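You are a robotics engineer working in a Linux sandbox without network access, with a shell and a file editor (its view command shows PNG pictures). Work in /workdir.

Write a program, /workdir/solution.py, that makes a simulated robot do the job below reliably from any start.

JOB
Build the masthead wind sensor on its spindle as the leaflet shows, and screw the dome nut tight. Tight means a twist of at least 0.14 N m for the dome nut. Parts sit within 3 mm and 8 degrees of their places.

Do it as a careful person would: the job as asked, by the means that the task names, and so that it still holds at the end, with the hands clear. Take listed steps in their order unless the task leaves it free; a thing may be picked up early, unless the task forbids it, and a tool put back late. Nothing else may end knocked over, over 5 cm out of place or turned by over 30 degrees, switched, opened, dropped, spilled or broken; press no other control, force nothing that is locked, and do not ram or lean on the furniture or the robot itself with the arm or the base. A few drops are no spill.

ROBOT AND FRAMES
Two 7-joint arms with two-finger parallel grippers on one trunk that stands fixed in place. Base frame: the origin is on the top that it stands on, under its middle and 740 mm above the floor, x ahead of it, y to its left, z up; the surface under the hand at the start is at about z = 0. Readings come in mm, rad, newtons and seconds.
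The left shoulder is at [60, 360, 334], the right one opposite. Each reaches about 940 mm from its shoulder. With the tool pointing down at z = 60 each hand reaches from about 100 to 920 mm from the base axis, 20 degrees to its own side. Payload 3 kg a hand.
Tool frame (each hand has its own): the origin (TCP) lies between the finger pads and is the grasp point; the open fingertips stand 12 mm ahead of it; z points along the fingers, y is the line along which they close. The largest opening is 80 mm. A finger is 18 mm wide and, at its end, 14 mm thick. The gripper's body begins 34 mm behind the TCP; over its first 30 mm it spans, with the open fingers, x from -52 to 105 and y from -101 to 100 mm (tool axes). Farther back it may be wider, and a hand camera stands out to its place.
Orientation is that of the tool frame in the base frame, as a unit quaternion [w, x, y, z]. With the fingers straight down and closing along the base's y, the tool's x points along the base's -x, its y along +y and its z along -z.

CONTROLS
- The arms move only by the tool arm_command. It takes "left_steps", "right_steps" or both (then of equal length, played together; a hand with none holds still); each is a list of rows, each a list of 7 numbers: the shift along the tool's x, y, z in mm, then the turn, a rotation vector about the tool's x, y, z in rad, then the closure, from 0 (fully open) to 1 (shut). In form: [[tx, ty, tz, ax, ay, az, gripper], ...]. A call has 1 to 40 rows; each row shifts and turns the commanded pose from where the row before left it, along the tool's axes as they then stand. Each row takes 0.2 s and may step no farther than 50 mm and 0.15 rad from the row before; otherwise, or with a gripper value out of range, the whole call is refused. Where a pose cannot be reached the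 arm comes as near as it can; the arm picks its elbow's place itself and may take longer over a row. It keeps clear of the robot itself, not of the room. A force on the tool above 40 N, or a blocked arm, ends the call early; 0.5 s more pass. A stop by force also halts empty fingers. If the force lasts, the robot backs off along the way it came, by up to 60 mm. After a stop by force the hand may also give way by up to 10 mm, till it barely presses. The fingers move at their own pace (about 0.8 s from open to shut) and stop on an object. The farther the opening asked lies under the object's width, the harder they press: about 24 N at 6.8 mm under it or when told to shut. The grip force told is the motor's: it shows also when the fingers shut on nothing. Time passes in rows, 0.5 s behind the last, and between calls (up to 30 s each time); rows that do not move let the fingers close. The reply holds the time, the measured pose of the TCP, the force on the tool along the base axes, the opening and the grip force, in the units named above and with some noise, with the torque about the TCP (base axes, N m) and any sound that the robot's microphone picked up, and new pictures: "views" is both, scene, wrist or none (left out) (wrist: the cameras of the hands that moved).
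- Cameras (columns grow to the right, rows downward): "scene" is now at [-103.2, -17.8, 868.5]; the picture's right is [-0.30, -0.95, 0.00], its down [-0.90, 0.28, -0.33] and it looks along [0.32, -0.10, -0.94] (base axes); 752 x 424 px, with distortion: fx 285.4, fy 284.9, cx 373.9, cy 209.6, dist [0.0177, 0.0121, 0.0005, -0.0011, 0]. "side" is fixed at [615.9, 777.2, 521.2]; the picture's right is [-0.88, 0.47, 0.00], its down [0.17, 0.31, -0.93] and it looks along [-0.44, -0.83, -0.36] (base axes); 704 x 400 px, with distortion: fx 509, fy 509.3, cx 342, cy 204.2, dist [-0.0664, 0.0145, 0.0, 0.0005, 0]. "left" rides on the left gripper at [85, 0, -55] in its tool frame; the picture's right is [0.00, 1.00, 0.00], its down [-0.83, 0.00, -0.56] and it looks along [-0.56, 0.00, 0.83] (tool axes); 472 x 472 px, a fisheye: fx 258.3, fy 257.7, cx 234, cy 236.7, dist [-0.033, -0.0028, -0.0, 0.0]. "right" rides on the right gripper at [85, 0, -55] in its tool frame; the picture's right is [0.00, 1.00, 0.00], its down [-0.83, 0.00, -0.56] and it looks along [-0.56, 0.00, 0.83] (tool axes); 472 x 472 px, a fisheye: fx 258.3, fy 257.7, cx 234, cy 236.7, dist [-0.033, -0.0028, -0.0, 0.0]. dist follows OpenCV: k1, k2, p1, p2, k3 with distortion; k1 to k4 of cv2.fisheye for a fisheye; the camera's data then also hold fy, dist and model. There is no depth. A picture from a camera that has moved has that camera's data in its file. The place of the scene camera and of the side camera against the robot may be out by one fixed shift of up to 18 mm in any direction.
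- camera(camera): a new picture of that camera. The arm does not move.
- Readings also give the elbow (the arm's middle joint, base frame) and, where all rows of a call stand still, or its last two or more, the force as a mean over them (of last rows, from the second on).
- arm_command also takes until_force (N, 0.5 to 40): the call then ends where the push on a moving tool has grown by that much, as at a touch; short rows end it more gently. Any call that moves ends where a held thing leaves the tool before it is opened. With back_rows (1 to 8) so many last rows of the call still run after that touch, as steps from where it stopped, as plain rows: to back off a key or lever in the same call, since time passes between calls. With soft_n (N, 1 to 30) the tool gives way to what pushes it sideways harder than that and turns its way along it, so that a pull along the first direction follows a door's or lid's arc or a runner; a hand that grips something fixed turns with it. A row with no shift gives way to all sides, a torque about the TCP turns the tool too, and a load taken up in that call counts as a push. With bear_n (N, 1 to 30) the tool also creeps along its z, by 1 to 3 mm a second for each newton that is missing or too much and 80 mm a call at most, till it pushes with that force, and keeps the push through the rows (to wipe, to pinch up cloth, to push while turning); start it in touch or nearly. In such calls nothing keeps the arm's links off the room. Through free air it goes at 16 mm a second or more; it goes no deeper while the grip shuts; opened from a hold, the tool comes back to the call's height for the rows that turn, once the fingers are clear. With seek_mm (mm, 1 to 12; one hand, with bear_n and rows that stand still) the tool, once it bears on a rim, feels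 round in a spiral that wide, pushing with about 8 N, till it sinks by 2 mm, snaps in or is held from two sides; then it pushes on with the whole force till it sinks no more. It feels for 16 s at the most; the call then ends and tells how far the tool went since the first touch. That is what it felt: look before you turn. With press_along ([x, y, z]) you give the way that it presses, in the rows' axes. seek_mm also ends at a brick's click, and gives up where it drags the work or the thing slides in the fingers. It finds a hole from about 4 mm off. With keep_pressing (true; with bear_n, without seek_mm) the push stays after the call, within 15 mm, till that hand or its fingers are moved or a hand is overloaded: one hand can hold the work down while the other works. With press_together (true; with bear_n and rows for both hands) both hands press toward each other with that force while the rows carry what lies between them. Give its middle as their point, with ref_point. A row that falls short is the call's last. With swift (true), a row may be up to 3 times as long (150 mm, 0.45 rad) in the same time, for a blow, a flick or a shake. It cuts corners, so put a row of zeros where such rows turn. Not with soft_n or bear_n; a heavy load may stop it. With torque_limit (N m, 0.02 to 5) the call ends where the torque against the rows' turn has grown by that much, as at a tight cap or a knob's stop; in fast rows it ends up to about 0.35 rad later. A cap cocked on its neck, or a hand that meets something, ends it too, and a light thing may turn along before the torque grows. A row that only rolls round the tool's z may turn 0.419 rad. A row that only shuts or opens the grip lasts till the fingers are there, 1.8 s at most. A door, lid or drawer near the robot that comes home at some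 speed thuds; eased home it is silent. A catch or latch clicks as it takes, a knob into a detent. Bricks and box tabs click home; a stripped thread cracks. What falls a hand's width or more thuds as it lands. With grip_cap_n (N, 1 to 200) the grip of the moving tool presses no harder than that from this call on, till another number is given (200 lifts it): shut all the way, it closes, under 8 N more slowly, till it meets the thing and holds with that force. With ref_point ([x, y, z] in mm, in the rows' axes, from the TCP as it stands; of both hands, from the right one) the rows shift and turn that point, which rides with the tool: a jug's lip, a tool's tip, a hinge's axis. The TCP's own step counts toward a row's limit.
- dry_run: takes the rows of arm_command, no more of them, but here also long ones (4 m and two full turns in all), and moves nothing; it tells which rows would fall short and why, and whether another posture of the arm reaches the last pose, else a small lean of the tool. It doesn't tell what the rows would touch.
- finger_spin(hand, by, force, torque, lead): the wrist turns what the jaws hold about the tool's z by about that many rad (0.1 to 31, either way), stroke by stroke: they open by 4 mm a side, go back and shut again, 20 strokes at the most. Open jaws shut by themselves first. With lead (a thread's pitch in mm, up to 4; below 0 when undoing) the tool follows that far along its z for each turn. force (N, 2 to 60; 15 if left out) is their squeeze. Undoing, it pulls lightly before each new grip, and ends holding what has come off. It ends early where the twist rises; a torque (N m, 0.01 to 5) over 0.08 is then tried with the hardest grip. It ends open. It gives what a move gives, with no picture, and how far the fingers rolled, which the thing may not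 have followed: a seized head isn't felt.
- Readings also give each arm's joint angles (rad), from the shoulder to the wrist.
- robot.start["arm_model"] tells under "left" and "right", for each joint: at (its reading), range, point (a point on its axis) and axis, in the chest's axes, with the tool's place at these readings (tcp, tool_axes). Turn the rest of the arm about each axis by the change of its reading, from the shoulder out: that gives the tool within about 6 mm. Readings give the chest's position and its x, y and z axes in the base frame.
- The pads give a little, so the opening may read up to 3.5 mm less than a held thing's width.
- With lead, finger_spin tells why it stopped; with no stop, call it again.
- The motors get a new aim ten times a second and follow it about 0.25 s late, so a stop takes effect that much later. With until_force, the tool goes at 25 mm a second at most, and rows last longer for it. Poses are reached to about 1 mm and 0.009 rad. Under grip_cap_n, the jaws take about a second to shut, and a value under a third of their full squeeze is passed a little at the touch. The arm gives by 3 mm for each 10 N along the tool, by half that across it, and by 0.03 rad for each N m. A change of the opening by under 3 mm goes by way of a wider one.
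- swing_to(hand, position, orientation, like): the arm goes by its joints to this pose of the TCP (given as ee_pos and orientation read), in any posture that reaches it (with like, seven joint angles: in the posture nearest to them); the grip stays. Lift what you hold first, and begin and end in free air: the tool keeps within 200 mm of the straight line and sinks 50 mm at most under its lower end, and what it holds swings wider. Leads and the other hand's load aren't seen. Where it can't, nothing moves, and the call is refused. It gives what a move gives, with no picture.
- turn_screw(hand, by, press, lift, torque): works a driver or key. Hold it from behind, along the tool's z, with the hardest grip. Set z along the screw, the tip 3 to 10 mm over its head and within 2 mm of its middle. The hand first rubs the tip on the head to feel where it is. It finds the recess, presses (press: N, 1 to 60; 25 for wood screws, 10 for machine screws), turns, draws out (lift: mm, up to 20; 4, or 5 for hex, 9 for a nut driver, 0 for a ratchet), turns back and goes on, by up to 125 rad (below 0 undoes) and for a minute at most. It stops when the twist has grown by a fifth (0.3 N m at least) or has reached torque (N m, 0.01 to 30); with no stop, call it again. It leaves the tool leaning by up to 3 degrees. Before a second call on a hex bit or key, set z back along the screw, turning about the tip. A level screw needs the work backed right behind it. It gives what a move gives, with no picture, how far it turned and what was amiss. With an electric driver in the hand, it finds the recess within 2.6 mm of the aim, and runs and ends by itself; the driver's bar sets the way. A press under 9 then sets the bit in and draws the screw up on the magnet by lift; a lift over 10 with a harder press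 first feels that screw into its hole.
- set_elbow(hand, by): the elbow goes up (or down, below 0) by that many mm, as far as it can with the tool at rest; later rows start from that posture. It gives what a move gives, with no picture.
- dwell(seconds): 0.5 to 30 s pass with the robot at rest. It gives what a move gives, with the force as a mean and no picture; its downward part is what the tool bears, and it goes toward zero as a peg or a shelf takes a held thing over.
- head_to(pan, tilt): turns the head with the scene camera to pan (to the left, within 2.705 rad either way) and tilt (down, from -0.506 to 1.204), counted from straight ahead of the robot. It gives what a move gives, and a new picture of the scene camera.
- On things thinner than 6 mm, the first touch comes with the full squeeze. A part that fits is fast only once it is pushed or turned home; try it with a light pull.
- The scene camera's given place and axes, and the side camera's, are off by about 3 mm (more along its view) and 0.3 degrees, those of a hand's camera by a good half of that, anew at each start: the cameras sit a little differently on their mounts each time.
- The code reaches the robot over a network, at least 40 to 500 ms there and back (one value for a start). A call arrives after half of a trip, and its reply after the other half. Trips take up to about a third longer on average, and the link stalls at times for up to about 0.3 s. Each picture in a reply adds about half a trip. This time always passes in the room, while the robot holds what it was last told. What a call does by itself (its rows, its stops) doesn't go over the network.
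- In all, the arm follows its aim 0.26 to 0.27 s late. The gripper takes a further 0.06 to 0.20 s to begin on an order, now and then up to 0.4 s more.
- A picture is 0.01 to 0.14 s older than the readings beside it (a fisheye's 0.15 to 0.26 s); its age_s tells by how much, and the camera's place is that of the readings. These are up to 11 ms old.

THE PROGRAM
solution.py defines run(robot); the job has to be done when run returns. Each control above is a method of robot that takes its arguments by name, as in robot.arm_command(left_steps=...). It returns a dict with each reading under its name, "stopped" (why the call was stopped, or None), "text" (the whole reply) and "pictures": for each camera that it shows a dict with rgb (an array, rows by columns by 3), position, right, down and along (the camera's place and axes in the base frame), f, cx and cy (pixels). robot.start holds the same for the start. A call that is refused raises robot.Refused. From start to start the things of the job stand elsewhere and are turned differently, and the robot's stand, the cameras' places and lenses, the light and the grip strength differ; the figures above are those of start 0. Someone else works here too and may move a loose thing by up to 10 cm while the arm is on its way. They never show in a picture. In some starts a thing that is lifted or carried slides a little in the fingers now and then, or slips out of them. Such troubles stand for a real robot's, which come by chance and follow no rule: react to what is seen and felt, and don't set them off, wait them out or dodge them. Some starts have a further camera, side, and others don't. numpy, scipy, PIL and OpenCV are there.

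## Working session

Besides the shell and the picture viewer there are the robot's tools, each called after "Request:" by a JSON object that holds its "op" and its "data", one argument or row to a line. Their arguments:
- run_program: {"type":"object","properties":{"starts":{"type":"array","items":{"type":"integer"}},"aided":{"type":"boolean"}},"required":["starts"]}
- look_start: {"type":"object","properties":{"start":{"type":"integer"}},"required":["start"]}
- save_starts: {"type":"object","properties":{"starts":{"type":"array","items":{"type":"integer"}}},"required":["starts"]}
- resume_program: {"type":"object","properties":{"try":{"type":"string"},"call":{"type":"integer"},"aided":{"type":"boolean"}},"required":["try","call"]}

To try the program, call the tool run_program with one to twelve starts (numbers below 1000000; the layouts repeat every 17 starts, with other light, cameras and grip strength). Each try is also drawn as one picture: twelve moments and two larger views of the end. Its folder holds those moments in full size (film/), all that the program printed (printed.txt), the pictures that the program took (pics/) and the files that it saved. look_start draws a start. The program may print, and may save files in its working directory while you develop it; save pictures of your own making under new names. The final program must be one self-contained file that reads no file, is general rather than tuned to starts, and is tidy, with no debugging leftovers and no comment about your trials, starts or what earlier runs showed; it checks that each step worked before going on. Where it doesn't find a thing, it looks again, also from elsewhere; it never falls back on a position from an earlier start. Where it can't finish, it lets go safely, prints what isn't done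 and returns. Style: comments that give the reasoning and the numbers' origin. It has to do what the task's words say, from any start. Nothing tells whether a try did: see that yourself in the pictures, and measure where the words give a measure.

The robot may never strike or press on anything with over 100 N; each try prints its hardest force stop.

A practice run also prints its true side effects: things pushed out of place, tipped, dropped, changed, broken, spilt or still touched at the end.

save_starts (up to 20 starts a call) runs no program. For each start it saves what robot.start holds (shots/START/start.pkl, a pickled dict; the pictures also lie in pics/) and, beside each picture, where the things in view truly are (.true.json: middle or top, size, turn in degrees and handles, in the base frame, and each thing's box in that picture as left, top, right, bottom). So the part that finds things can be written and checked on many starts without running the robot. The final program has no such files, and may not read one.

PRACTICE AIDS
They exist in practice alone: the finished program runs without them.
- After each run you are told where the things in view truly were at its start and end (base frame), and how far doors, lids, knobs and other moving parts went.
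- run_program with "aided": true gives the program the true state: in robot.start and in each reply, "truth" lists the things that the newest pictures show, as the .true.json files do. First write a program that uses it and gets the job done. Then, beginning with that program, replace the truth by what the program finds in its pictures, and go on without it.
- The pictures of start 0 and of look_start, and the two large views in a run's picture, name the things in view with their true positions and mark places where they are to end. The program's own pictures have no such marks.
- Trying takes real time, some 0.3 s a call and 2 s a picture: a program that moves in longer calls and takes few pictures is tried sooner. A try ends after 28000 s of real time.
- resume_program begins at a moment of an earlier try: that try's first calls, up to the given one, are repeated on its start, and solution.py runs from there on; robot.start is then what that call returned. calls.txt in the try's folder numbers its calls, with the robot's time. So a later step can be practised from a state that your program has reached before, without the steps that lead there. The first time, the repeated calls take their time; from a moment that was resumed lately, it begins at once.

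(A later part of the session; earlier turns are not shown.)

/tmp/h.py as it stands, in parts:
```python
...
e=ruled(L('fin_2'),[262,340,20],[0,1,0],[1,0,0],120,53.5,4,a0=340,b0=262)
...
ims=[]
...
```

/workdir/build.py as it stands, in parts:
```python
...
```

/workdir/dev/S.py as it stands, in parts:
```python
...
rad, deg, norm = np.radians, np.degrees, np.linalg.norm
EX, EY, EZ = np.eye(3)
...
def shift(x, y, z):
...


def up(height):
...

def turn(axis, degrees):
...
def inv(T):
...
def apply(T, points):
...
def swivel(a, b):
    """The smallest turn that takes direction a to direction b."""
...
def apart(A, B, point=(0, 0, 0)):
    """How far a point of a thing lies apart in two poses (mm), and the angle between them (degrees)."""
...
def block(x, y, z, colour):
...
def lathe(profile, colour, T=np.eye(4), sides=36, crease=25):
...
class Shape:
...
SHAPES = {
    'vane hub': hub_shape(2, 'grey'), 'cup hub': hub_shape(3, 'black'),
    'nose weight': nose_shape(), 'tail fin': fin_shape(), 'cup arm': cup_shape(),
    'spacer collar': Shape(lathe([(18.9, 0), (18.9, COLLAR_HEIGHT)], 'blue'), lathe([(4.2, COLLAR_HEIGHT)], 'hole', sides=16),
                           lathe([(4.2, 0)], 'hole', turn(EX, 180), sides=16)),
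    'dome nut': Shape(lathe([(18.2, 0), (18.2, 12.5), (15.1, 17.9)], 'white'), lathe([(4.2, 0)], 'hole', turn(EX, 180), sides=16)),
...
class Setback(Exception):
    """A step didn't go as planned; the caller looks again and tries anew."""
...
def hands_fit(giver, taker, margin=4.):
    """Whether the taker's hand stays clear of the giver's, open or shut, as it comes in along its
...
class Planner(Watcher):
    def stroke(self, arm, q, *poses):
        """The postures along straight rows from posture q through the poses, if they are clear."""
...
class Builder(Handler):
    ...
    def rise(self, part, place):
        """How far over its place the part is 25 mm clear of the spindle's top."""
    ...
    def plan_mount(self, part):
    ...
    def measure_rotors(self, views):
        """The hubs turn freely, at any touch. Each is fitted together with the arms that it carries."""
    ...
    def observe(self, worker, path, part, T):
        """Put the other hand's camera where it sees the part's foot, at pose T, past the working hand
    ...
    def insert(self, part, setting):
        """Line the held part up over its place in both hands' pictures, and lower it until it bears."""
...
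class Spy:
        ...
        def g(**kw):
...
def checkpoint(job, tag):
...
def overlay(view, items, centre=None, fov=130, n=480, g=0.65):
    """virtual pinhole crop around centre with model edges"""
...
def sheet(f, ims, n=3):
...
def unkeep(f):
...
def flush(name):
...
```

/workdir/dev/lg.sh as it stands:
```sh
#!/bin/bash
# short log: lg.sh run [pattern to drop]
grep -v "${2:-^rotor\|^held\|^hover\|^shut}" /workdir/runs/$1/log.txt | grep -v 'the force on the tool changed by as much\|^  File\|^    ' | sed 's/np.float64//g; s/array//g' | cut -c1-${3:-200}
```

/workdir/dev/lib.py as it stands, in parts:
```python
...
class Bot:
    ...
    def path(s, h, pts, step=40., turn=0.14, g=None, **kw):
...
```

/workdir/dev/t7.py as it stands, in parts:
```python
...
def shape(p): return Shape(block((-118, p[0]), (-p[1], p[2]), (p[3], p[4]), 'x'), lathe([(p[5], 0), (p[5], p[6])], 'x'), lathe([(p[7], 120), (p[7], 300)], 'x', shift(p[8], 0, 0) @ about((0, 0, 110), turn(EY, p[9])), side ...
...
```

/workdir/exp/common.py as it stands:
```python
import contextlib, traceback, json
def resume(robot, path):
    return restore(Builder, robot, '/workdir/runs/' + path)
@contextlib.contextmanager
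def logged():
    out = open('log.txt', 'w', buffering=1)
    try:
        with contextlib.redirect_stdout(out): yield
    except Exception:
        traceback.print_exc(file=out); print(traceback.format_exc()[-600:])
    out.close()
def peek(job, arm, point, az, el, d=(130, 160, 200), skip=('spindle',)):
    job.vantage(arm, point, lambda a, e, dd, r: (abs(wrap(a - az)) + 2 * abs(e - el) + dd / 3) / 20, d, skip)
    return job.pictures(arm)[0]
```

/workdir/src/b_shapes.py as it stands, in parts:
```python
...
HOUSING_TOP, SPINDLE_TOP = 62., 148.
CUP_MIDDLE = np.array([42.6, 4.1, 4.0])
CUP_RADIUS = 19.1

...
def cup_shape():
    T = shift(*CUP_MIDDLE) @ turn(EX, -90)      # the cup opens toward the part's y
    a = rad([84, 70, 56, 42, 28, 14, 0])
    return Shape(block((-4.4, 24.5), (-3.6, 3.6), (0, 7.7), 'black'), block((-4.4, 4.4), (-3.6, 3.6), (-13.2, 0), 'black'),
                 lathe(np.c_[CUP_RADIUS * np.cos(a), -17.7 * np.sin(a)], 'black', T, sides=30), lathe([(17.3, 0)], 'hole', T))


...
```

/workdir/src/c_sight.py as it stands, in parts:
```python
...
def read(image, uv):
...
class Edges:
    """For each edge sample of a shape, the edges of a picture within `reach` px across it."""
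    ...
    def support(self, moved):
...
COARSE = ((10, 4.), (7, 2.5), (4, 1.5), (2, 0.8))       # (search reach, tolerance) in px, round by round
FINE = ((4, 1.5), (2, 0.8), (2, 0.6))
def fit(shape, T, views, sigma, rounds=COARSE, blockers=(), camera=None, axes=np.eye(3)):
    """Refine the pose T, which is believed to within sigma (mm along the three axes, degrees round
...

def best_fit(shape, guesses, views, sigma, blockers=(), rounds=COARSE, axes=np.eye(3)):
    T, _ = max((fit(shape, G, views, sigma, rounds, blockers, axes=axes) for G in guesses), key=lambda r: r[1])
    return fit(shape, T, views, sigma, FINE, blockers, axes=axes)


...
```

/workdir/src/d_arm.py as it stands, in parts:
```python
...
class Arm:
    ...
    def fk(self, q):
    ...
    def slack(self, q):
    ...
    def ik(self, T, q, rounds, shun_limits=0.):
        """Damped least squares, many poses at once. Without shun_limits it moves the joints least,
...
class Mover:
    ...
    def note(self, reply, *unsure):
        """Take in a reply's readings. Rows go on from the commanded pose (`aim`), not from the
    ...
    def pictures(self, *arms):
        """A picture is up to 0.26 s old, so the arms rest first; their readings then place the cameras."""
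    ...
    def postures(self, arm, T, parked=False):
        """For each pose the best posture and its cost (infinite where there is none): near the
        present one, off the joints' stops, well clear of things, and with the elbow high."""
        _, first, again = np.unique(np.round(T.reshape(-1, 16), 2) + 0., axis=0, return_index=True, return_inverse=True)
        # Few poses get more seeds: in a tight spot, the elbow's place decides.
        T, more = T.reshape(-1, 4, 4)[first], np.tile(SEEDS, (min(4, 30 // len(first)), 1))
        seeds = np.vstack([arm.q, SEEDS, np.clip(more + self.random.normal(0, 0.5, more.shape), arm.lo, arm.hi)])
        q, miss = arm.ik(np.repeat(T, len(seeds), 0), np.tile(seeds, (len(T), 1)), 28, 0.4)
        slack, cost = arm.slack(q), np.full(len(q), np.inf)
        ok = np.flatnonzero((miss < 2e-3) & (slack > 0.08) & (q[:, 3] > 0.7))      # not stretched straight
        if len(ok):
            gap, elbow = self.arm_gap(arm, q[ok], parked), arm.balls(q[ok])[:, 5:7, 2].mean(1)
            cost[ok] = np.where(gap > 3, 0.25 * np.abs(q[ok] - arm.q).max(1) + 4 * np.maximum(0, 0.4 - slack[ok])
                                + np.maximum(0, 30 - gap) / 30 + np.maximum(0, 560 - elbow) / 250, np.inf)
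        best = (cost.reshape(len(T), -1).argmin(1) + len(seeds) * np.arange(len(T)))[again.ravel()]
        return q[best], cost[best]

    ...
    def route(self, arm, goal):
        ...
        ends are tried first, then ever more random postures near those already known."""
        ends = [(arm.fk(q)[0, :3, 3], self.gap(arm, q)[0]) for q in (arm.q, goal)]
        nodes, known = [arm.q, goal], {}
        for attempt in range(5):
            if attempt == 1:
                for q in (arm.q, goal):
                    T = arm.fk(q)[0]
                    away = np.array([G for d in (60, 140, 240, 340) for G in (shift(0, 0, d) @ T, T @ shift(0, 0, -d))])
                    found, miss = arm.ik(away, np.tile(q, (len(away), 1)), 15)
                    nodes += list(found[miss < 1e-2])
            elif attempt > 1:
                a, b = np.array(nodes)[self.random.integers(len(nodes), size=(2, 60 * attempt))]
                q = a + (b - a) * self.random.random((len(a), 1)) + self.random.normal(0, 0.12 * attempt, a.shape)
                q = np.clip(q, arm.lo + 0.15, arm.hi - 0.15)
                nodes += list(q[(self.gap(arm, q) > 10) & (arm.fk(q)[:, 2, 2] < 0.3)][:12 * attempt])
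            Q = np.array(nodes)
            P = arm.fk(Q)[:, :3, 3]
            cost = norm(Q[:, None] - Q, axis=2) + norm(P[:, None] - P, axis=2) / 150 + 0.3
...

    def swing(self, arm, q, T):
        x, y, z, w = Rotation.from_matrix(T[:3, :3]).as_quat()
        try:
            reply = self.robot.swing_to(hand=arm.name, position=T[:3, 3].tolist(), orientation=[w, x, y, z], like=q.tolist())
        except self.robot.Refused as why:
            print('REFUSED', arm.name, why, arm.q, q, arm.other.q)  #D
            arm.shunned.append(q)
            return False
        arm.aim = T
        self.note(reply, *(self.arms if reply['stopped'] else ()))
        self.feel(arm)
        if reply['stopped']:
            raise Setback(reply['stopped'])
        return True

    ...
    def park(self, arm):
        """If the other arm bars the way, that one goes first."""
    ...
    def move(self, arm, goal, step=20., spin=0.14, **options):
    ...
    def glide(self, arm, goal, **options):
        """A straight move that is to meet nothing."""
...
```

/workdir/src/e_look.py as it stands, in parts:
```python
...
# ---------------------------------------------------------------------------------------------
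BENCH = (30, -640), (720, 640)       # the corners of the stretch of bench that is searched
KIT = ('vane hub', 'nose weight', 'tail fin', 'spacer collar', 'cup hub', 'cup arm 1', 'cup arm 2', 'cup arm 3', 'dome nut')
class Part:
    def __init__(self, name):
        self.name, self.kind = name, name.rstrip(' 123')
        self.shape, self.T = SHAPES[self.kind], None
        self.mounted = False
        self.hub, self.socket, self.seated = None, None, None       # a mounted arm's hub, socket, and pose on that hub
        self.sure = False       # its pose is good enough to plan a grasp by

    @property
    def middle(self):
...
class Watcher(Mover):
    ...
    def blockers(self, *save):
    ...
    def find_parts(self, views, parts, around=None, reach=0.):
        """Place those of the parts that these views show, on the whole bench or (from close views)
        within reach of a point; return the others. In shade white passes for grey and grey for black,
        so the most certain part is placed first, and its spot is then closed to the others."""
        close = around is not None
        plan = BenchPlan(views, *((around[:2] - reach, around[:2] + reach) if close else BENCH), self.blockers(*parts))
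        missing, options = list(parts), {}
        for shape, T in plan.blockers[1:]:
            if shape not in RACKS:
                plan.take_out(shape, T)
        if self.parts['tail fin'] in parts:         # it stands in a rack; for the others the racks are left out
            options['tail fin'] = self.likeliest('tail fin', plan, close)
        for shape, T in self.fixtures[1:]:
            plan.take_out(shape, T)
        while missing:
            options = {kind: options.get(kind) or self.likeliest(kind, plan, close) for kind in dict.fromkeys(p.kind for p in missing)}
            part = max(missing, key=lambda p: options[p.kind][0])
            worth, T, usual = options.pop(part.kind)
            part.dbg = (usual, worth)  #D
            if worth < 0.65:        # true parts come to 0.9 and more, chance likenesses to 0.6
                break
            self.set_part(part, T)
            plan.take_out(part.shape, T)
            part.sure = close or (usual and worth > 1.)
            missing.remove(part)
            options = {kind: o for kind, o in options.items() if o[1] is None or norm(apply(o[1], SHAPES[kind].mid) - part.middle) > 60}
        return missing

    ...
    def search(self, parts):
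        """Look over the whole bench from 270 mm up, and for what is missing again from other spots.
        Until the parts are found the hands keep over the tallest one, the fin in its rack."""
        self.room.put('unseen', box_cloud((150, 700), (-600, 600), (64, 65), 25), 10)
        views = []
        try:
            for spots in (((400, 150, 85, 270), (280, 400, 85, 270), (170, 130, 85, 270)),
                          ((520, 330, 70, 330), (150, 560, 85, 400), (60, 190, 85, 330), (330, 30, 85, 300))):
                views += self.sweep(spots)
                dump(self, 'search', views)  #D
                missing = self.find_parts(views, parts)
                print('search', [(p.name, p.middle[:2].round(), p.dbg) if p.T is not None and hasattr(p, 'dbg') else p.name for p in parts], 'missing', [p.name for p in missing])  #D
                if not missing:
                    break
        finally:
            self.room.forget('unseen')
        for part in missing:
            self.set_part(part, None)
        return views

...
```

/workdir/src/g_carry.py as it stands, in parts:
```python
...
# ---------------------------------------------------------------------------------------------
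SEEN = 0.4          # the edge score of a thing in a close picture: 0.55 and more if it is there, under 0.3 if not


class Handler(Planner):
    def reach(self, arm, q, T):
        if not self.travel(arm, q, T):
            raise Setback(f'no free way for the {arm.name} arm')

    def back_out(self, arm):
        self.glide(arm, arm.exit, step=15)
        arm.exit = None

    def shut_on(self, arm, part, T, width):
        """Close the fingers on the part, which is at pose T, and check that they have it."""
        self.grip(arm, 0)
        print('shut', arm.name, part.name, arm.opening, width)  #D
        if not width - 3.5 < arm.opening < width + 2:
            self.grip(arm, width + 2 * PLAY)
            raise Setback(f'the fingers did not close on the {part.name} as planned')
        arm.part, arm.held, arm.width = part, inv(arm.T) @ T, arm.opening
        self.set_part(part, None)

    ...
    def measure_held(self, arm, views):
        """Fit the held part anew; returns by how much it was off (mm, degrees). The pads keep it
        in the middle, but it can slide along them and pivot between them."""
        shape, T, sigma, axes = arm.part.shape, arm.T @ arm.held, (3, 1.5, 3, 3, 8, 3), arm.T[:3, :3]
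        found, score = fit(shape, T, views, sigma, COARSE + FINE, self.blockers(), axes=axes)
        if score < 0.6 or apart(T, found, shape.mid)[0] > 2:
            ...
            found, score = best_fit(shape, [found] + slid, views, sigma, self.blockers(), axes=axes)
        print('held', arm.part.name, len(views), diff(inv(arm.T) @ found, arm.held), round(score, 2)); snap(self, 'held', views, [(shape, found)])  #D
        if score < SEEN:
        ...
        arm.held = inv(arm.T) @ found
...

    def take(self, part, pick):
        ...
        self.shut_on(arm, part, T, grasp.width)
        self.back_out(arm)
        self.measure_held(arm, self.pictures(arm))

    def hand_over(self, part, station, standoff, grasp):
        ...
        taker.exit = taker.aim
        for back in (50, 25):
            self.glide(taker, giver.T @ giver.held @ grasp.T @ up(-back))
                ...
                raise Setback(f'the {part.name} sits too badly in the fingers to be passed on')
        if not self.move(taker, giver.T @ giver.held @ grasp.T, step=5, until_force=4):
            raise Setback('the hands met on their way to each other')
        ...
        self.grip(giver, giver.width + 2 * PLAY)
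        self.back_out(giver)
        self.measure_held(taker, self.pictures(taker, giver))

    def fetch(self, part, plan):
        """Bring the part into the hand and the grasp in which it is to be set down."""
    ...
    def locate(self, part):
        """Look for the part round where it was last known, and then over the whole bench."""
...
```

View /workdir/v/b.png

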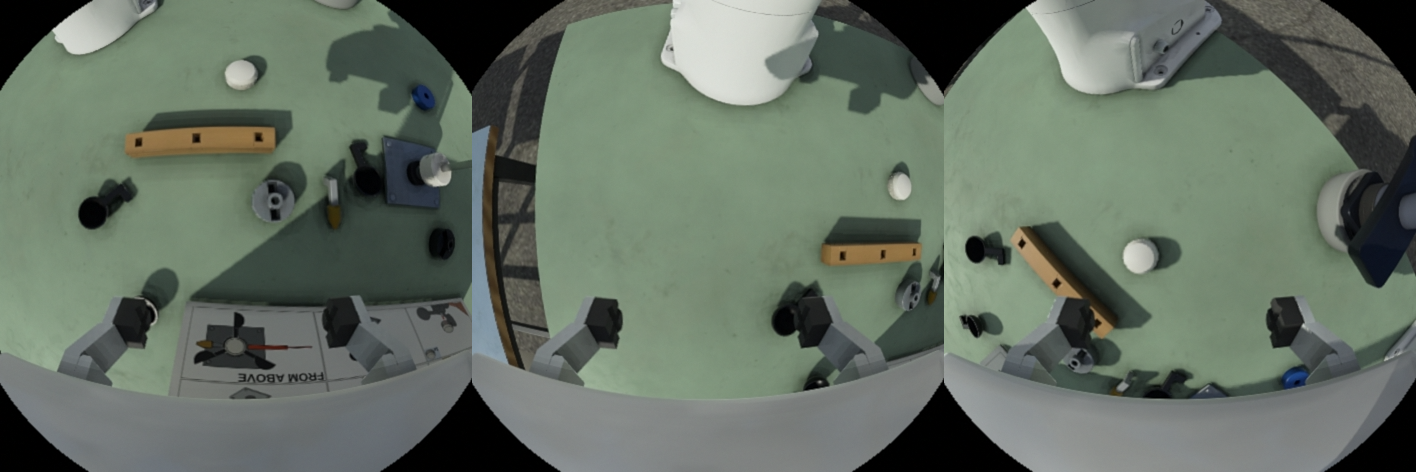

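```bash
cd /workdir && python3 - <<'EOF'
def sub(f, a, b, n=1):
    s = open(f).read(); assert s.count(a) >= 1, (f, a); open(f, 'w').write(s.replace(a, b) if n == 0 else s.replace(a, b, n))
# A
sub('src/c_sight.py', '''def best_fit(shape, guesses, views, sigma, blockers=(), rounds=COARSE, axes=np.eye(3)):
    T, _ = max((fit(shape, G, views, sigma, rounds, blockers, axes=axes) for G in guesses), key=lambda r: r[1])
''', '''def evidence(shape, T, views, blockers):
    """The length of edge (px) that the pictures bear out, beyond the 30 % that any pose gets by chance.
    Unlike the share, it doesn't favour a pose that hides most of the shape."""
    return sum((e.support(np.zeros(e.count)) - 0.3) @ e.span for e in (Edges(v, shape, T, 2, blockers) for v in views) if e.count)


def best_fit(shape, guesses, views, sigma, blockers=(), rounds=COARSE, axes=np.eye(3)):
    T = max((fit(shape, G, views, sigma, rounds, blockers, axes=axes)[0] for G in guesses), key=lambda T: evidence(shape, T, views, blockers))
''')
# B
sub('src/g_carry.py', '''class Handler(Planner):
''', '''def squared(held):
    """Flat pads turn a bar square to themselves and take it into their middle."""
    face = max((s * held[:3, k] for k in (1, 2) for s in (1, -1)), key=lambda v: v[1])
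    held = swivel(face, EY) @ held
    return shift(0, -apply(held, (0, 0, 3.6))[1], 0) @ held


class Handler(Planner):
''')
sub('src/g_carry.py', "arm.part, arm.held, arm.width = part, inv(arm.T) @ T, arm.opening", "arm.part, arm.held, arm.width = part, squared(inv(arm.T) @ T) if width < BAR else inv(arm.T) @ T, arm.opening")
sub('src/g_carry.py', "SEEN = 0.4 ", "BAR = 10.           # mm: what is held narrower than this is held by flat sides\nSEEN = 0.4 ")
s = open('src/g_carry.py').read()
a = s.index('        shape, T, sigma, axes = arm.part.shape'); b = s.index("        print('held'")
s = s[:a] + '''        shape, T, blockers, axes = arm.part.shape, arm.T @ arm.held, self.blockers(), arm.T[:3, :3]
        sigma = (3, 0.01, 3, 0.01, 8, 0.01) if arm.width < BAR else (3, 1, 3, 3, 8, 3)
        found, score = fit(shape, T, views, sigma, COARSE + FINE, blockers, axes=axes)
        if score < 0.6 or apart(T, found, shape.mid)[0] > 2:
            slid = [arm.T @ shift(x, 0, z) @ turn(EY, a) @ arm.held for a in (0, 15, -15, 35, -35) for x, z in ((0, 0), (6, 0), (-6, 0), (0, 6))]
            other, its_score = best_fit(shape, slid, views, sigma, blockers, axes=axes)
            if evidence(shape, other, views, blockers) > 1.1 * evidence(shape, found, views, blockers):
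                found, score = other, its_score
''' + s[b:]
open('src/g_carry.py', 'w').write(s)
# D
s = open('src/d_arm.py').read()
a = s.index('    def swing(self'); b = s.index("        arm.aim = T\n        self.note(reply, *(self.arms")
s = s[:a] + '''    def swing(self, arm, q, T, halvings=3):
        """False if the robot refuses. With a nearly straight wrist it finds only short ways."""
        x, y, z, w = Rotation.from_matrix(T[:3, :3]).as_quat()
        try:
            reply = self.robot.swing_to(hand=arm.name, position=T[:3, 3].tolist(), orientation=[w, x, y, z], like=q.tolist())
        except self.robot.Refused:
            print('REFUSED', arm.name, halvings, arm.q, q, arm.other.q)  #D
            if not halvings:
                arm.shunned.append(q)
                return False
            half = (arm.q + q) / 2
            return self.swing(arm, half, arm.fk(half)[0], halvings - 1) and self.swing(arm, q, T, halvings - 1)
''' + s[b:]
s = s.replace('''                    found, miss = arm.ik(away, np.tile(q, (len(away), 1)), 15)
                    nodes += list(found[miss < 1e-2])''', '''                    found, miss = arm.ik(away, np.tile(q, (len(away), 1)), 15, 0.2)
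                    nodes += list(found[(miss < 1e-2) & (arm.slack(found) > 0.08)])''')
s = s.replace('''present one, off the joints' stops, well clear of things, and with the elbow high."""''', '''present one, off the joints' stops, well clear of things, the elbow high and the wrist bent."""''')
s = s.replace('''                                + np.maximum(0, 30 - gap) / 30 + np.maximum(0, 560 - elbow) / 250, np.inf)''', '''                                + np.maximum(0, 30 - gap) / 30 + np.maximum(0, 560 - elbow) / 250 + np.clip(0.4 - q[ok, 5], 0, 0.6), np.inf)''')
open('src/d_arm.py', 'w').write(s)
# E
sub('src/e_look.py', "BENCH = (30, -640), (720, 640) ", "BENCH = (30, -590), (720, 590) ")
sub('src/e_look.py', '''            for spots in (((400, 150, 85, 270), (280, 400, 85, 270), (170, 130, 85, 270)),
                          ((520, 330, 70, 330), (150, 560, 85, 400), (60, 190, 85, 330), (330, 30, 85, 300))):''',
'''            for spots in (((400, 150, 85, 270), (500, 360, 85, 270), (280, 400, 85, 270), (170, 130, 85, 270)),
                          ((620, 400, 70, 330), (300, 540, 85, 330), (60, 190, 85, 330), (330, 30, 85, 300))):''')
sub('src/e_look.py', '''                if not missing:
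                    break
''', '''                if not missing and min(p.worth for p in parts) > 0.8:
                    break
''')
sub('src/e_look.py', "            part.dbg = (usual, worth)  #D\n", "")
sub('src/e_look.py', "            part.sure = close or (usual and worth > 1.)\n", "            part.worth, part.sure = worth, close or (usual and worth > 1.)\n")
sub('src/e_look.py', "        self.sure = False       # its pose is good enough to plan a grasp by\n", "        self.worth = 0.         # how well the pictures showed it\n        self.sure = False       # its pose is good enough to plan a grasp by\n")
sub('src/e_look.py', "[(p.name, p.middle[:2].round(), p.dbg) if p.T is not None and hasattr(p, 'dbg') else p.name for p in parts]", "'; '.join(f'{p.name} {p.middle[:2].round()} {p.worth:.2f}' for p in parts if p.T is not None)")
EOF
cat > exp/x15.py <<'EOF'
def run(robot):
  with logged():
    job = resume(robot, '025_start42/ck_cuparm1.pkl'); job.note(job.robot.dwell(seconds=0.5), *job.arms)
    part = job.parts['cup arm 2']
    if not part.sure: job.locate(part)
    plan = job.plan_mount(part); job.fetch(part, plan); setting = plan.setting
    arm, place, hub = setting.arm, setting.T, job.parts['cup hub']; gap = 18
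    job.park(arm.other); job.reach(arm, setting.q, setting.away @ place @ setting.grasp.T)
    job.observe(arm, job.stroke(arm, arm.q, place @ setting.grasp.T), part, up(gap) @ place)
    on_hub = inv(hub.T) @ place
    def measure():
        views = job.pictures(arm, arm.other); job.measure_held(arm, views); job.measure_rotors(views)
        return min((hub.T @ turn(EZ, a) @ on_hub for a in (0, 120, 240)), key=lambda T: apart(T, setting.T)[0])
    place = measure(); job.glide(arm, up(gap) @ place @ inv(arm.held), step=12); place = measure()
    job.glide(arm, up(gap) @ place @ inv(arm.held), step=12); place = measure()
    checkpoint(job, 'lined'); flush('lined')
    def rel(): return (inv(place) @ arm.T @ arm.held)[:3, 3].round(1)
    still = [[0.] * 6 + [arm.closure]]
    for dx, dy in ((0, 0), (1, 0), (-1, 0), (0, 1), (0, -1), (2, 0), (-2, 0), (1.5, 1.5), (-1.5, -1.5)):
        for how in ('soft', 'seek'):
            job.glide(arm, place @ shift(dx, dy, gap - 1) @ inv(arm.held))
            job.move(arm, place @ shift(dx, dy, -3) @ inv(arm.held), step=4, until_force=4)
            s = f'TRIAL {dx} {dy} {how}: touch {rel()} F {(arm.force @ place[:3, :3]).round(1)}'
            if rel()[2] > 2.5:
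                down = (-arm.T[2, :3]).tolist()
                try:
                    if how == 'soft': r = job.robot.arm_command(**{arm.name + '_steps': still * 12}, views='none', bear_n=6, soft_n=1, press_along=down)
                    else: r = job.robot.arm_command(**{arm.name + '_steps': still * 4}, views='none', bear_n=6, seek_mm=3, press_along=down)
                    job.note(r, arm); s += f' -> {rel()} F {(arm.force @ place[:3, :3]).round(1)} turn {apart(arm.T @ arm.held, place)[1]:.1f} ' + str({k: v for k, v in r.items() if k not in robot.start and k not in ('truth', 'pictures', 'text')})
                except robot.Refused as why: s += f' refused {why}'
            print(s)
            job.glide(arm, up(gap - rel()[2]) @ arm.aim, step=8)
            place = measure()
    flush('trials')
EOF
python3 build.py exp/common.py exp/x15.py
```

```text
(no output)
```

Request:
{"op": "resume_program", "data": {
  "try": "025_start42",
  "call": 351,
  "aided": true
}}

```text
start 42: the program ran to its end; ended at 835 s after 88 calls; force stops 1, the hardest at 40 N; side effects: wind cup3 is still touched; wind cup1 is still touched; picture: runs/027_start42/film.png
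truly, at the start (base frame, mm): vane hub middle [372.0, 103.0, 15.0], turned 130.0 degrees; spacer collar middle [160.0, -64.0, 8.0], turned -12.0 degrees; cup hub middle [167.0, 82.0, 15.0], turned -155.0 degrees; tail fin middle [318.0, 222.0, 34.0], turned 0.0 degrees; nose weight middle [500.0, 134.0, 7.0], turned -43.0 degrees; cup arm middle [469.0, 69.0, 7.0], turned 153.0 degrees; cup arm middle [328.0, -187.0, 7.0], turned 159.0 degrees; cup arm middle [440.0, -184.0, 7.0], turned 123.0 degrees; dome nut middle [352.0, -456.0, 11.0], turned 92.0 degrees; leaflet middle [640.0, -129.0, 133.0], turned -91.0 degrees
truly, at the end (base frame, mm): vane hub middle [320.0, -70.0, 76.0], turned 91.0 degrees; spacer collar middle [320.0, -70.0, 99.0], turned -15.0 degrees; cup hub middle [320.0, -70.0, 121.0], turned 177.0 degrees; tail fin middle [319.0, 2.0, 88.0], turned 91.0 degrees; nose weight middle [321.0, -108.0, 79.0], turned -89.0 degrees; cup arm middle [348.0, -37.0, 128.0], turned 57.0 degrees; cup arm middle [500.0, 299.0, 7.0], turned 180.0 degrees; cup arm middle [279.0, -63.0, 136.0], turned 178.0 degrees; dome nut middle [352.0, -456.0, 11.0], turned 92.0 degrees; leaflet middle [640.0, -129.0, 133.0], turned -91.0 degrees
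Traceback (most recent call last):
  File "solution.py", line 1954, in logged
    with contextlib.redirect_stdout(out): yield
                                          ^^^^^
  File "solution.py", line 1981, in run
    job.glide(arm, place @ shift(dx, dy, gap - 1) @ inv(arm.held))
    ~~~~~~~~~^^^^^^^^^^^^^^^^^^^^^^^^^^^^^^^^^^^^^^^^^^^^^^^^^^^^^
  File "solution.py", line 908, in glide
    raise Setback(f'the {arm.name} hand was held up on its way')
<run_path>.Setback: the left hand was held up on its way
```

```bash
cd /workdir && dev/lg.sh 027_start42 '^xxx' 330 | head -70; ls runs/027_start42 | tr '\n' ' '
```

```text
hover cup arm 2 right d=[-0.28  0.08  0.23] r=[-0.6 -0.5 -0.2] 0.68
shut right cup arm 2 37.4 38.2
held cup arm 2 1 d=[0.19 0.28 0.03] r=[-0.8 -0.7 -0.2] 0.7
held cup arm 2 2 d=[ 0.06 -0.02 -0.15] r=[0.1 0.3 0. ] 0.69
held cup arm 2 2 d=[-0.07 -0.01  0.12] r=[ 0.  -0.1 -0. ] 0.68
shut left cup arm 2 7.1 7.4
held cup arm 2 2 d=[-0.01  0.   -0.52] r=[0.  1.1 0. ] 0.63
held cup arm 2 2 d=[ 0.   -0.    0.16] r=[ 0.   0.2 -0. ] 0.61
rotor vane hub d=[ 0.16 -0.07  0.29] r=[ 0.2  0.4 -0.3] 92.6 0.77
rotor cup hub d=[0.16 0.15 0.16] r=[ 0.1  0.1 -0.6] 59.4 0.66
held cup arm 2 2 d=[ 0.72 -0.   -1.29] r=[ 0.   0.1 -0. ] 0.61
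rotor vane hub d=[ 0.03 -0.05  0.22] r=[ 0.   0.1 -0. ] 92.6 0.76
rotor cup hub d=[ 0.21 -0.01 -0.01] r=[-0.1 -0.1  0.2] 59.6 0.66
held cup arm 2 2 d=[ 0.41 -0.   -4.37] r=[-0. -7. -0.] 0.61
rotor vane hub d=[ 0.07 -0.13  0.21] r=[-0.  0.  0.] 92.6 0.77
rotor cup hub d=[-0.04 -0.07  0.02] r=[-0.   0.  -0.2] 59.4 0.65
== checkpoint lined at call 403 clock 769.4
TRIAL 0 0 soft: touch [-0.7 -0.2 16.4] F [-1.2 -0.4  0.3] -> [-1.4  0.5  7.9] F [-1.1 -0.6  4.3] turn 0.3 {'left_mean force': [0.9, 0.39, 3.59], 'right_mean force': [-0.07, 0.0, -0.09], "left joints allow a turn about the tool's z of": [5.236, -1.396]}
held cup arm 2 2 d=[ 0.4  -0.   -2.11] r=[ 0.  -2.8 -0. ] 0.68
rotor vane hub d=[-0.07 -0.03 -0.39] r=[-0.1 -0.   0. ] 92.6 0.77
rotor cup hub d=[-0.3   0.12 -0.31] r=[0.  0.  1.5] 61.0 0.66
   [413] arm_command stopped: stopped in row 4 (left hand): it sank and bears again, or is held from two sides; the commanded pose is now the measured one
TRIAL 0 0 seek: touch [-0.8  0.   7.2] F [-3.5  1.9  0.8] -> [-1.4 -0.4  7.2] F [ 0.4 -0.9  1. ] turn 0.3 {'left_mean force': [1.6, -0.72, 6.06], 'right_mean force': [0.04, -0.01, 0.05], "left joints allow a turn about the tool's z of": [5.236, -1.396], 'the left tool went since the first touch': [0.6, 0.1, -0.1], 'stopped in ro
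held cup arm 2 2 d=[ 1.02 -0.   -2.27] r=[-0.  -8.1 -0. ] 0.7
rotor vane hub d=[ 0.17 -0.01  0.02] r=[-0. -0.  0.] 92.7 0.75
rotor cup hub d=[0.18 0.15 0.11] r=[-0.  0.  0.] 61.0 0.64
TRIAL 1 0 soft: touch [-2.1  0.1 17.4] F [ 0.2  0.2 -0.7] -> [-2.3  0.7 12.3] F [ 2.2 -0.2  7.6] turn 1.0 {'left_mean force': [-0.32, 0.22, 4.47], 'right_mean force': [-0.11, -0.11, 0.05], "left joints allow a turn about the tool's z of": [5.236, -1.396]}
held cup arm 2 2 d=[ 0.35  0.   -1.34] r=[ 0.  -5.3  0. ] 0.67
rotor vane hub d=[ 0.05  0.2  -0.26] r=[-0.  0. -0.] 92.7 0.76
rotor cup hub d=[ 0.26 -0.1   0.95] r=[ 0.1 -0.1  0.5] 61.5 0.75
   [427] arm_command stopped: stopped in row 4 (left hand): it sank and bears again, or is held from two sides; the commanded pose is now the measured one
TRIAL 1 0 seek: touch [-2.7 -0.7 14.3] F [ 0.5 -0.  -1.2] -> [-2.   0.3  8.9] F [-0.  -1.1  0.8] turn 1.7 {'left_mean force': [-0.18, 0.08, 5.68], 'right_mean force': [-0.02, 0.0, -0.06], "left joints allow a turn about the tool's z of": [5.236, -1.396], 'the left tool went since the first touch': [-0.8, -0.5, -3.3], 'stopped in
held cup arm 2 2 d=[ 3.17 -0.   -4.04] r=[ -0.  -13.6  -0. ] 0.66
rotor vane hub d=[-0.21  0.02  0.07] r=[ 0.1 -0.2  0.1] 92.8 0.72
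rotor cup hub d=[-0.18 -0.16 -0.63] r=[-0.   0.  -0.7] 60.8 0.84
TRIAL -1 0 soft: touch [-2.9 -0.3 17.2] F [-1.6  0.7 -0.8] -> [-3.   0.5 14.7] F [ 0.8 -1.6  5.8] turn 0.2 {'left_mean force': [0.29, 1.1, 4.77], 'right_mean force': [-0.13, -0.03, 0.05], "left joints allow a turn about the tool's z of": [5.236, -1.571]}
held cup arm 2 2 d=[ 7.63 -0.   -2.11] r=[ -0.  -23.7  -0. ] 0.58
rotor vane hub d=[ 0.14  0.15 -0.21] r=[ 0.1 -0.1 -0.2] 92.6 0.73
rotor cup hub d=[ 0.19 -0.01 -0.12] r=[ 0.1  0.  -3.4] 57.4 0.69
Traceback (most recent call last):
<run_path>.Setback: the left hand was held up on its way
calls.txt ck_lined.pkl film film.png lined.png log.txt pics printed.txt solution.py v0358_hover.pkl v0364_held.pkl v0373_held.pkl v0377_held.pkl v0384_held.pkl v0395_held.pkl v0399_held.pkl v0403_held.pkl v0410_held.pkl v0417_held.pkl v0424_held.pkl v0431_held.pkl v0438_held.pkl 
```

```bash
cd /workdir && python3 - <<'EOF'
import sys; sys.path.insert(0, '/workdir/dev')
from t4 import *
ims = []
for n in (384, 395, 399, 403, 410):
    d = unkeep(f'runs/027_start42/v0{n}_held.pkl'); shape, T = d['items'][0]
    tool = min((g[0] for g in d['vs'][0].grippers), key=lambda G: norm(G[:3, 3] - T[:3, 3])); H = inv(tool) @ T
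    print(n, 'held', H[:3, 3].round(1), H[:3, 0].round(2), 'part', T[:3, 3].round(1), 'tool', tool[:3, 3].round(1), tool[:3, 2].round(2), [v.T[:3, 3].round() for v in d['vs']])
    for v in d['vs']: ims.append(overlay(v, [(shape, T), (SHAPES['cup hub'], d['parts']['cup hub'])], apply(T, (15, 0, -3)), 110, 400))
sheet('v/a.png', ims[:2] + ims[2::2] + ims[3::2], 5)
EOF
```

```text
384 held [-10.5   0.   13.1] [0.99 0.   0.16] part [485.4 128.5 155.8] tool [470.9 136.1 159.5] [ 0.38 -0.9  -0.2 ] [array([370., 152., 180.]), array([513.,  85., 401.])]
395 held [-10.5   0.   13.3] [0.99 0.   0.15] part [306.3 -69.3 187.5] tool [298.3 -69.3 202.4] [-0.18 -0.   -0.98] [array([223., -69., 274.]), array([ 368., -304.,  275.])]
399 held [-9.8  0.  12. ] [0.99 0.   0.15] part [305.5 -70.  146.8] tool [297.7 -69.9 160.1] [-0.16 -0.   -0.99] [array([220., -69., 230.]), array([ 368., -304.,  275.])]
403 held [-9.4 -0.   7.6] [ 0.96 -0.    0.27] part [307.2 -69.9 150. ] tool [299.1 -69.8 159. ] [-0.16 -0.   -0.99] [array([222., -69., 229.]), array([ 368., -304.,  275.])]
410 held [-9.  -0.   5.5] [ 0.95 -0.    0.32] part [307.3 -69.8 146.4] tool [300.1 -69.7 154.1] [-0.27 -0.   -0.96] [array([232., -69., 232.]), array([ 368., -304.,  275.])]
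```

View /workdir/v/a.png

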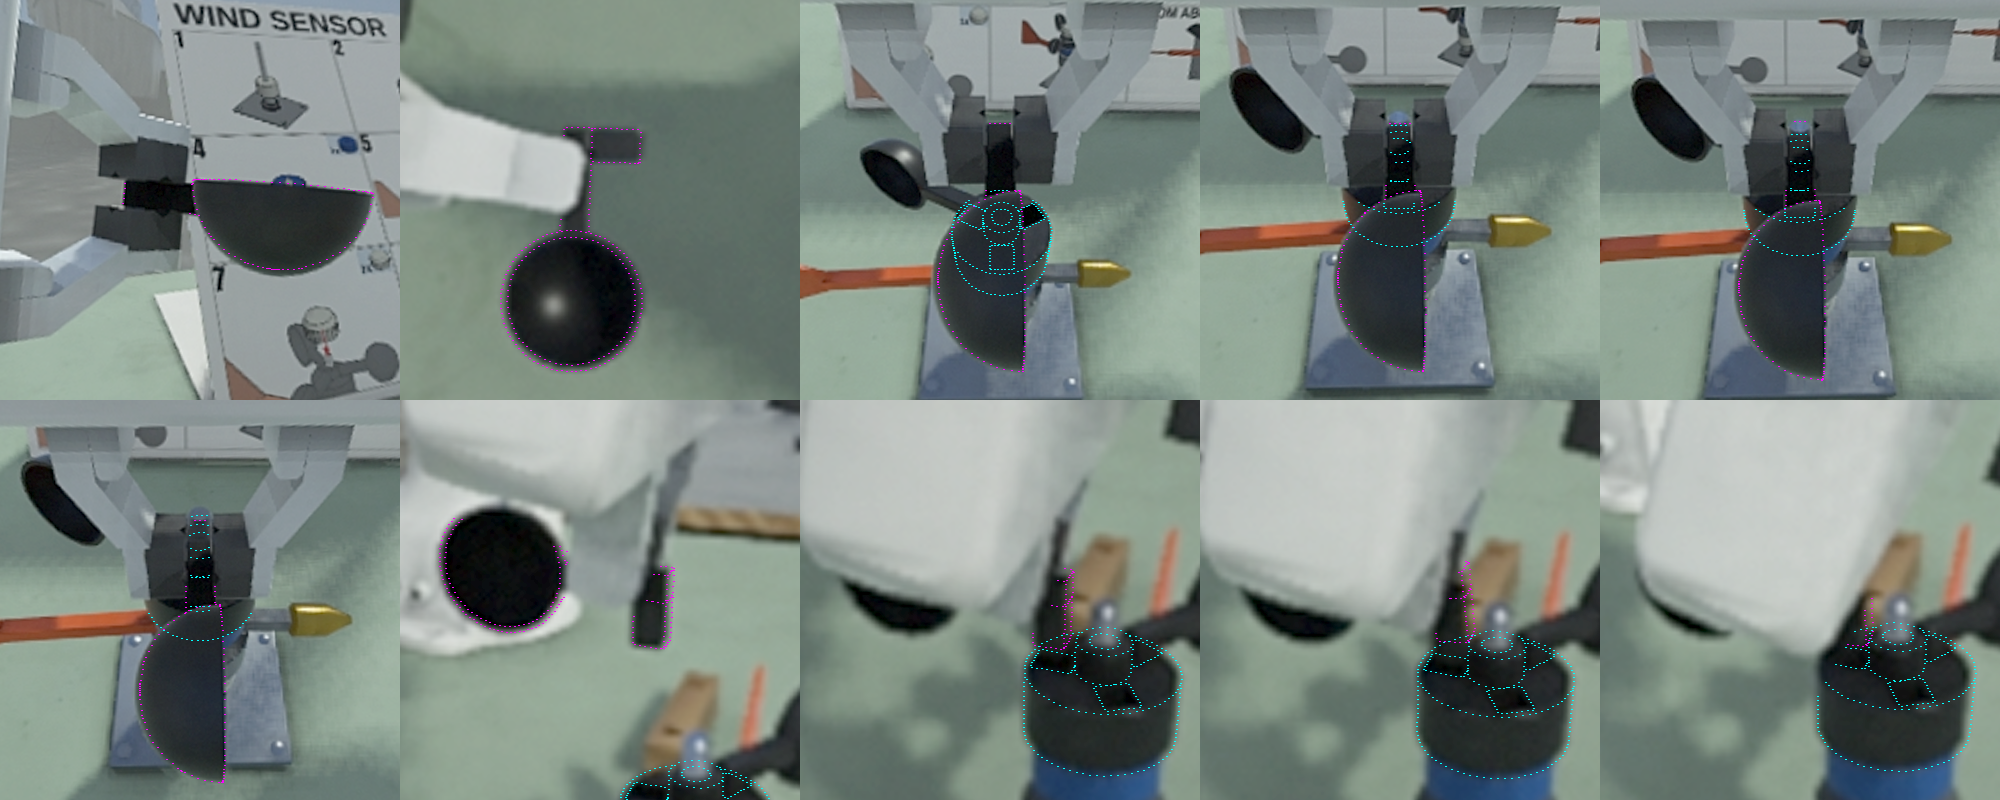

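```bash
cd /workdir && cat > dev/t11.py <<'EOF'
import sys; sys.path.insert(0, '/workdir/dev')
from S import *
import glob
recs = []
for run in ('025_start42', '025_start37', '027_start42'):
    last = None
    for f in sorted(glob.glob(f'/workdir/runs/{run}/v*_held.pkl')):
        d = unkeep(f); shape, T = d['items'][0]
        if shape is not SHAPES['cup arm'] or len(d['vs']) < 2: continue
        near = norm(T[:2, 3] - d['base'][:2, 3]) < 20
        if near: continue
        tool = min((g for g in d['vs'][0].grippers), key=lambda g: g[1])
        if tool[1] < 10: T = tool[0] @ squared(inv(tool[0]) @ T)
        recs.append((d['vs'], T, tool))
recs = recs[::2]
print(len(recs))
def make(p):
    cx, cy, cz, R, depth, bw, bh, back, front, peg, hole = p
    T = shift(cx, cy, cz) @ turn(EX, -90); a = rad([84, 70, 56, 42, 28, 14, 0])
    return Shape(block((-back, 24.5), (-bw, bw), (0, bh), 'black'), block((-back, front), (-bw, bw), (-peg, 0), 'black'),
                 lathe(np.c_[R * np.cos(a), -depth * np.sin(a)], 'black', T, sides=30), lathe([(hole, 0)], 'hole', T))
Ts = [r[1] for r in recs]
def cost(p, update=False):
    s = make(p); tot = []
    for k, (vs, _, tool) in enumerate(recs):
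        sig = (2, 0.01, 2, 0.01, 3, 0.01) if tool[1] < 10 else (2, 1, 2, 3, 3, 3)
        T, sc = fit(s, Ts[k], vs, sig, FINE[1:] if not update else FINE, (), axes=tool[0][:3, :3]); tot.append(sc)
        if update: Ts[k] = T
    return np.mean(tot)
p = np.array([42.6, 4.1, 4.0, 19.1, 17.7, 3.6, 7.7, 4.4, 4.4, 13.2, 17.3])
best = cost(p, True); print(best)
for step in (0.4, 0.3, 0.15):
    for i in (1, 4, 3, 0, 2, 5, 6, 7, 9, 10):
        for s in (step, -step):
            moved = False
            while True:
                q = p.copy(); q[i] += s
                if i == 7: q[8] += s
                c = cost(q)
                if c <= best + 3e-4: break
                p, best, moved = q, c, True
            if moved: break
    best = cost(p, True); print(step, p, round(best, 3), flush=True)
EOF
time OMP_NUM_THREADS=1 python3 dev/t11.py
```

```text
21
0.6566645364051183
0.4 [42.6  3.7  4.  19.1 18.9  3.6  7.7  4.4  4.4 14.  17.3] 0.707
0.3 [42.9  4.   4.  19.1 18.9  3.6  7.7  4.4  4.4 14.  17.3] 0.714
0.15 [42.75  3.85  4.15 18.95 18.9   3.6   7.7   4.4   4.4  14.   17.3 ] 0.719
real	1m8.043s
user	1m4.587s
sys	0m1.145s
```

```bash
cd /workdir && cat > dev/ed.py <<'EOF'
def sub(f, a, b):
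    f = '/workdir/src/' + f if '/' not in f else f
    s = open(f).read(); assert s.count(a) == 1, (f, s.count(a), a); open(f, 'w').write(s.replace(a, b))
def between(f, a, b, new):
    """replace from the start of a up to the start of b"""
    f = '/workdir/src/' + f if '/' not in f else f
    s = open(f).read(); i = s.index(a); j = s.index(b, i) if b else len(s); open(f, 'w').write(s[:i] + new + s[j:])
EOF
python3 - <<'EOF'
import sys; sys.path.insert(0, '/workdir/dev')
from ed import *
sub('b_shapes.py', "CUP_MIDDLE = np.array([42.6, 4.1, 4.0])\nCUP_RADIUS = 19.1", "CUP_MIDDLE = np.array([42.75, 3.85, 4.1])\nCUP_RADIUS = 19.")
sub('b_shapes.py', "block((-4.4, 4.4), (-3.6, 3.6), (-13.2, 0), 'black')", "block((-4.4, 4.4), (-3.6, 3.6), (-14, 0), 'black')")
sub('b_shapes.py', "lathe(np.c_[CUP_RADIUS * np.cos(a), -17.7 * np.sin(a)], 'black', T, sides=30)", "lathe(CUP_RADIUS * np.c_[np.cos(a), -np.sin(a)], 'black', T, sides=30)")
sub('g_carry.py', """        self.back_out(arm)
        self.measure_held(arm, self.pictures(arm))
""", """        self.back_out(arm)
""")
between('g_carry.py', "        for back in (50, 25):", "        if not self.move(taker", """        self.glide(taker, giver.T @ giver.held @ grasp.T @ up(-45), until_force=GUARD)
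        self.measure_held(giver, self.pictures(giver, taker))
        if not hands_fit(station.grasp._replace(T=inv(giver.held)), grasp, 1.):
            raise Setback(f'the {part.name} sits too badly in the fingers to be passed on')
        self.glide(taker, giver.T @ giver.held @ grasp.T @ up(-35), until_force=GUARD)
""")
sub('g_carry.py', """        self.back_out(giver)
        self.measure_held(taker, self.pictures(taker, giver))
""", """        self.back_out(giver)
""")
sub('g_carry.py', "BAR = 10. ", "GUARD = 8.          # N: ends a move that should meet nothing, far above the force's noise of 0.5 N\nBAR = 10. ")
EOF
cat > exp/x15.py <<'EOF'
def run(robot):
  with logged():
    job = resume(robot, '025_start42/ck_cuparm1.pkl'); job.note(job.robot.dwell(seconds=0.5), *job.arms)
    part = job.parts['cup arm 2']
    if not part.sure: job.locate(part)
    plan = job.plan_mount(part); job.fetch(part, plan); setting = plan.setting
    arm, place, hub = setting.arm, setting.T, job.parts['cup hub']; gap = 18; top = job.rise(part, place)
    job.park(arm.other); job.reach(arm, setting.q, setting.away @ place @ setting.grasp.T)
    job.observe(arm, job.stroke(arm, arm.q, place @ setting.grasp.T), part, up(top) @ place)
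    on_hub = inv(hub.T) @ place
    def measure():
        views = job.pictures(arm, arm.other); job.measure_held(arm, views); job.measure_rotors(views)
        return min((hub.T @ turn(EZ, a) @ on_hub for a in (0, 120, 240)), key=lambda T: apart(T, setting.T)[0])
    place = measure()
    checkpoint(job, 'lined'); flush('lined')
    def rel(): return (inv(place) @ arm.T @ arm.held)[:3, 3].round(1)
    still = [[0.] * 6 + [arm.closure]]
    for dx, dy in ((0, 0), (1, 0), (-1, 0), (0, 1), (0, -1), (2, 0), (0, 2), (1.5, -1.5)):
        for how in ('soft', 'seek'):
            job.glide(arm, place @ shift(dx, dy, top) @ inv(arm.held))
            job.move(arm, place @ shift(dx, dy, -3) @ inv(arm.held), step=4, until_force=4)
            s = f'TRIAL {dx} {dy} {how}: touch {rel()} F {(arm.force @ place[:3, :3]).round(1)}'
            if rel()[2] > 2.5:
                down = (-arm.T[2, :3]).tolist()
                try:
                    if how == 'soft': r = job.robot.arm_command(**{arm.name + '_steps': still * 15}, views='none', bear_n=5, soft_n=1, press_along=down)
                    else: r = job.robot.arm_command(**{arm.name + '_steps': still * 4}, views='none', bear_n=5, seek_mm=3, press_along=down)
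                    job.note(r, arm); s += f' -> {rel()} F {(arm.force @ place[:3, :3]).round(1)} turn {apart(arm.T @ arm.held, place)[1]:.1f} {r["stopped"]}'
                except robot.Refused as why: s += f' refused {why}'
            print(s)
            job.glide(arm, up(top - rel()[2]) @ arm.aim, step=8)
            place = measure()
    flush('trials')
EOF
python3 build.py exp/common.py exp/x15.py
```

```text
(no output)
```

Request:
{"op": "resume_program", "data": {
  "try": "025_start42",
  "call": 351,
  "aided": true
}}

```text
start 42: the program ran to its end; ended at 984 s after 144 calls; force stops 0; side effects: wind cup3 is still touched; picture: runs/028_start42/film.png
truly, at the start (base frame, mm): vane hub middle [372.0, 103.0, 15.0], turned 130.0 degrees; spacer collar middle [160.0, -64.0, 8.0], turned -12.0 degrees; cup hub middle [167.0, 82.0, 15.0], turned -155.0 degrees; tail fin middle [318.0, 222.0, 34.0], turned 0.0 degrees; nose weight middle [500.0, 134.0, 7.0], turned -43.0 degrees; cup arm middle [469.0, 69.0, 7.0], turned 153.0 degrees; cup arm middle [328.0, -187.0, 7.0], turned 159.0 degrees; cup arm middle [440.0, -184.0, 7.0], turned 123.0 degrees; dome nut middle [352.0, -456.0, 11.0], turned 92.0 degrees; leaflet middle [640.0, -129.0, 133.0], turned -91.0 degrees
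truly, at the end (base frame, mm): vane hub middle [320.0, -70.0, 77.0], turned 92.0 degrees; spacer collar middle [320.0, -70.0, 99.0], turned -13.0 degrees; cup hub middle [320.0, -70.0, 122.0], turned -162.0 degrees; tail fin middle [318.0, 2.0, 88.0], turned 92.0 degrees; nose weight middle [321.0, -107.0, 80.0], turned -88.0 degrees; cup arm middle [334.0, -29.0, 130.0], turned 78.0 degrees; cup arm middle [500.0, 299.0, 7.0], turned 180.0 degrees; cup arm middle [278.0, -77.0, 192.0], turned -162.0 degrees; dome nut middle [352.0, -456.0, 11.0], turned 92.0 degrees; leaflet middle [640.0, -129.0, 133.0], turned -91.0 degrees
```

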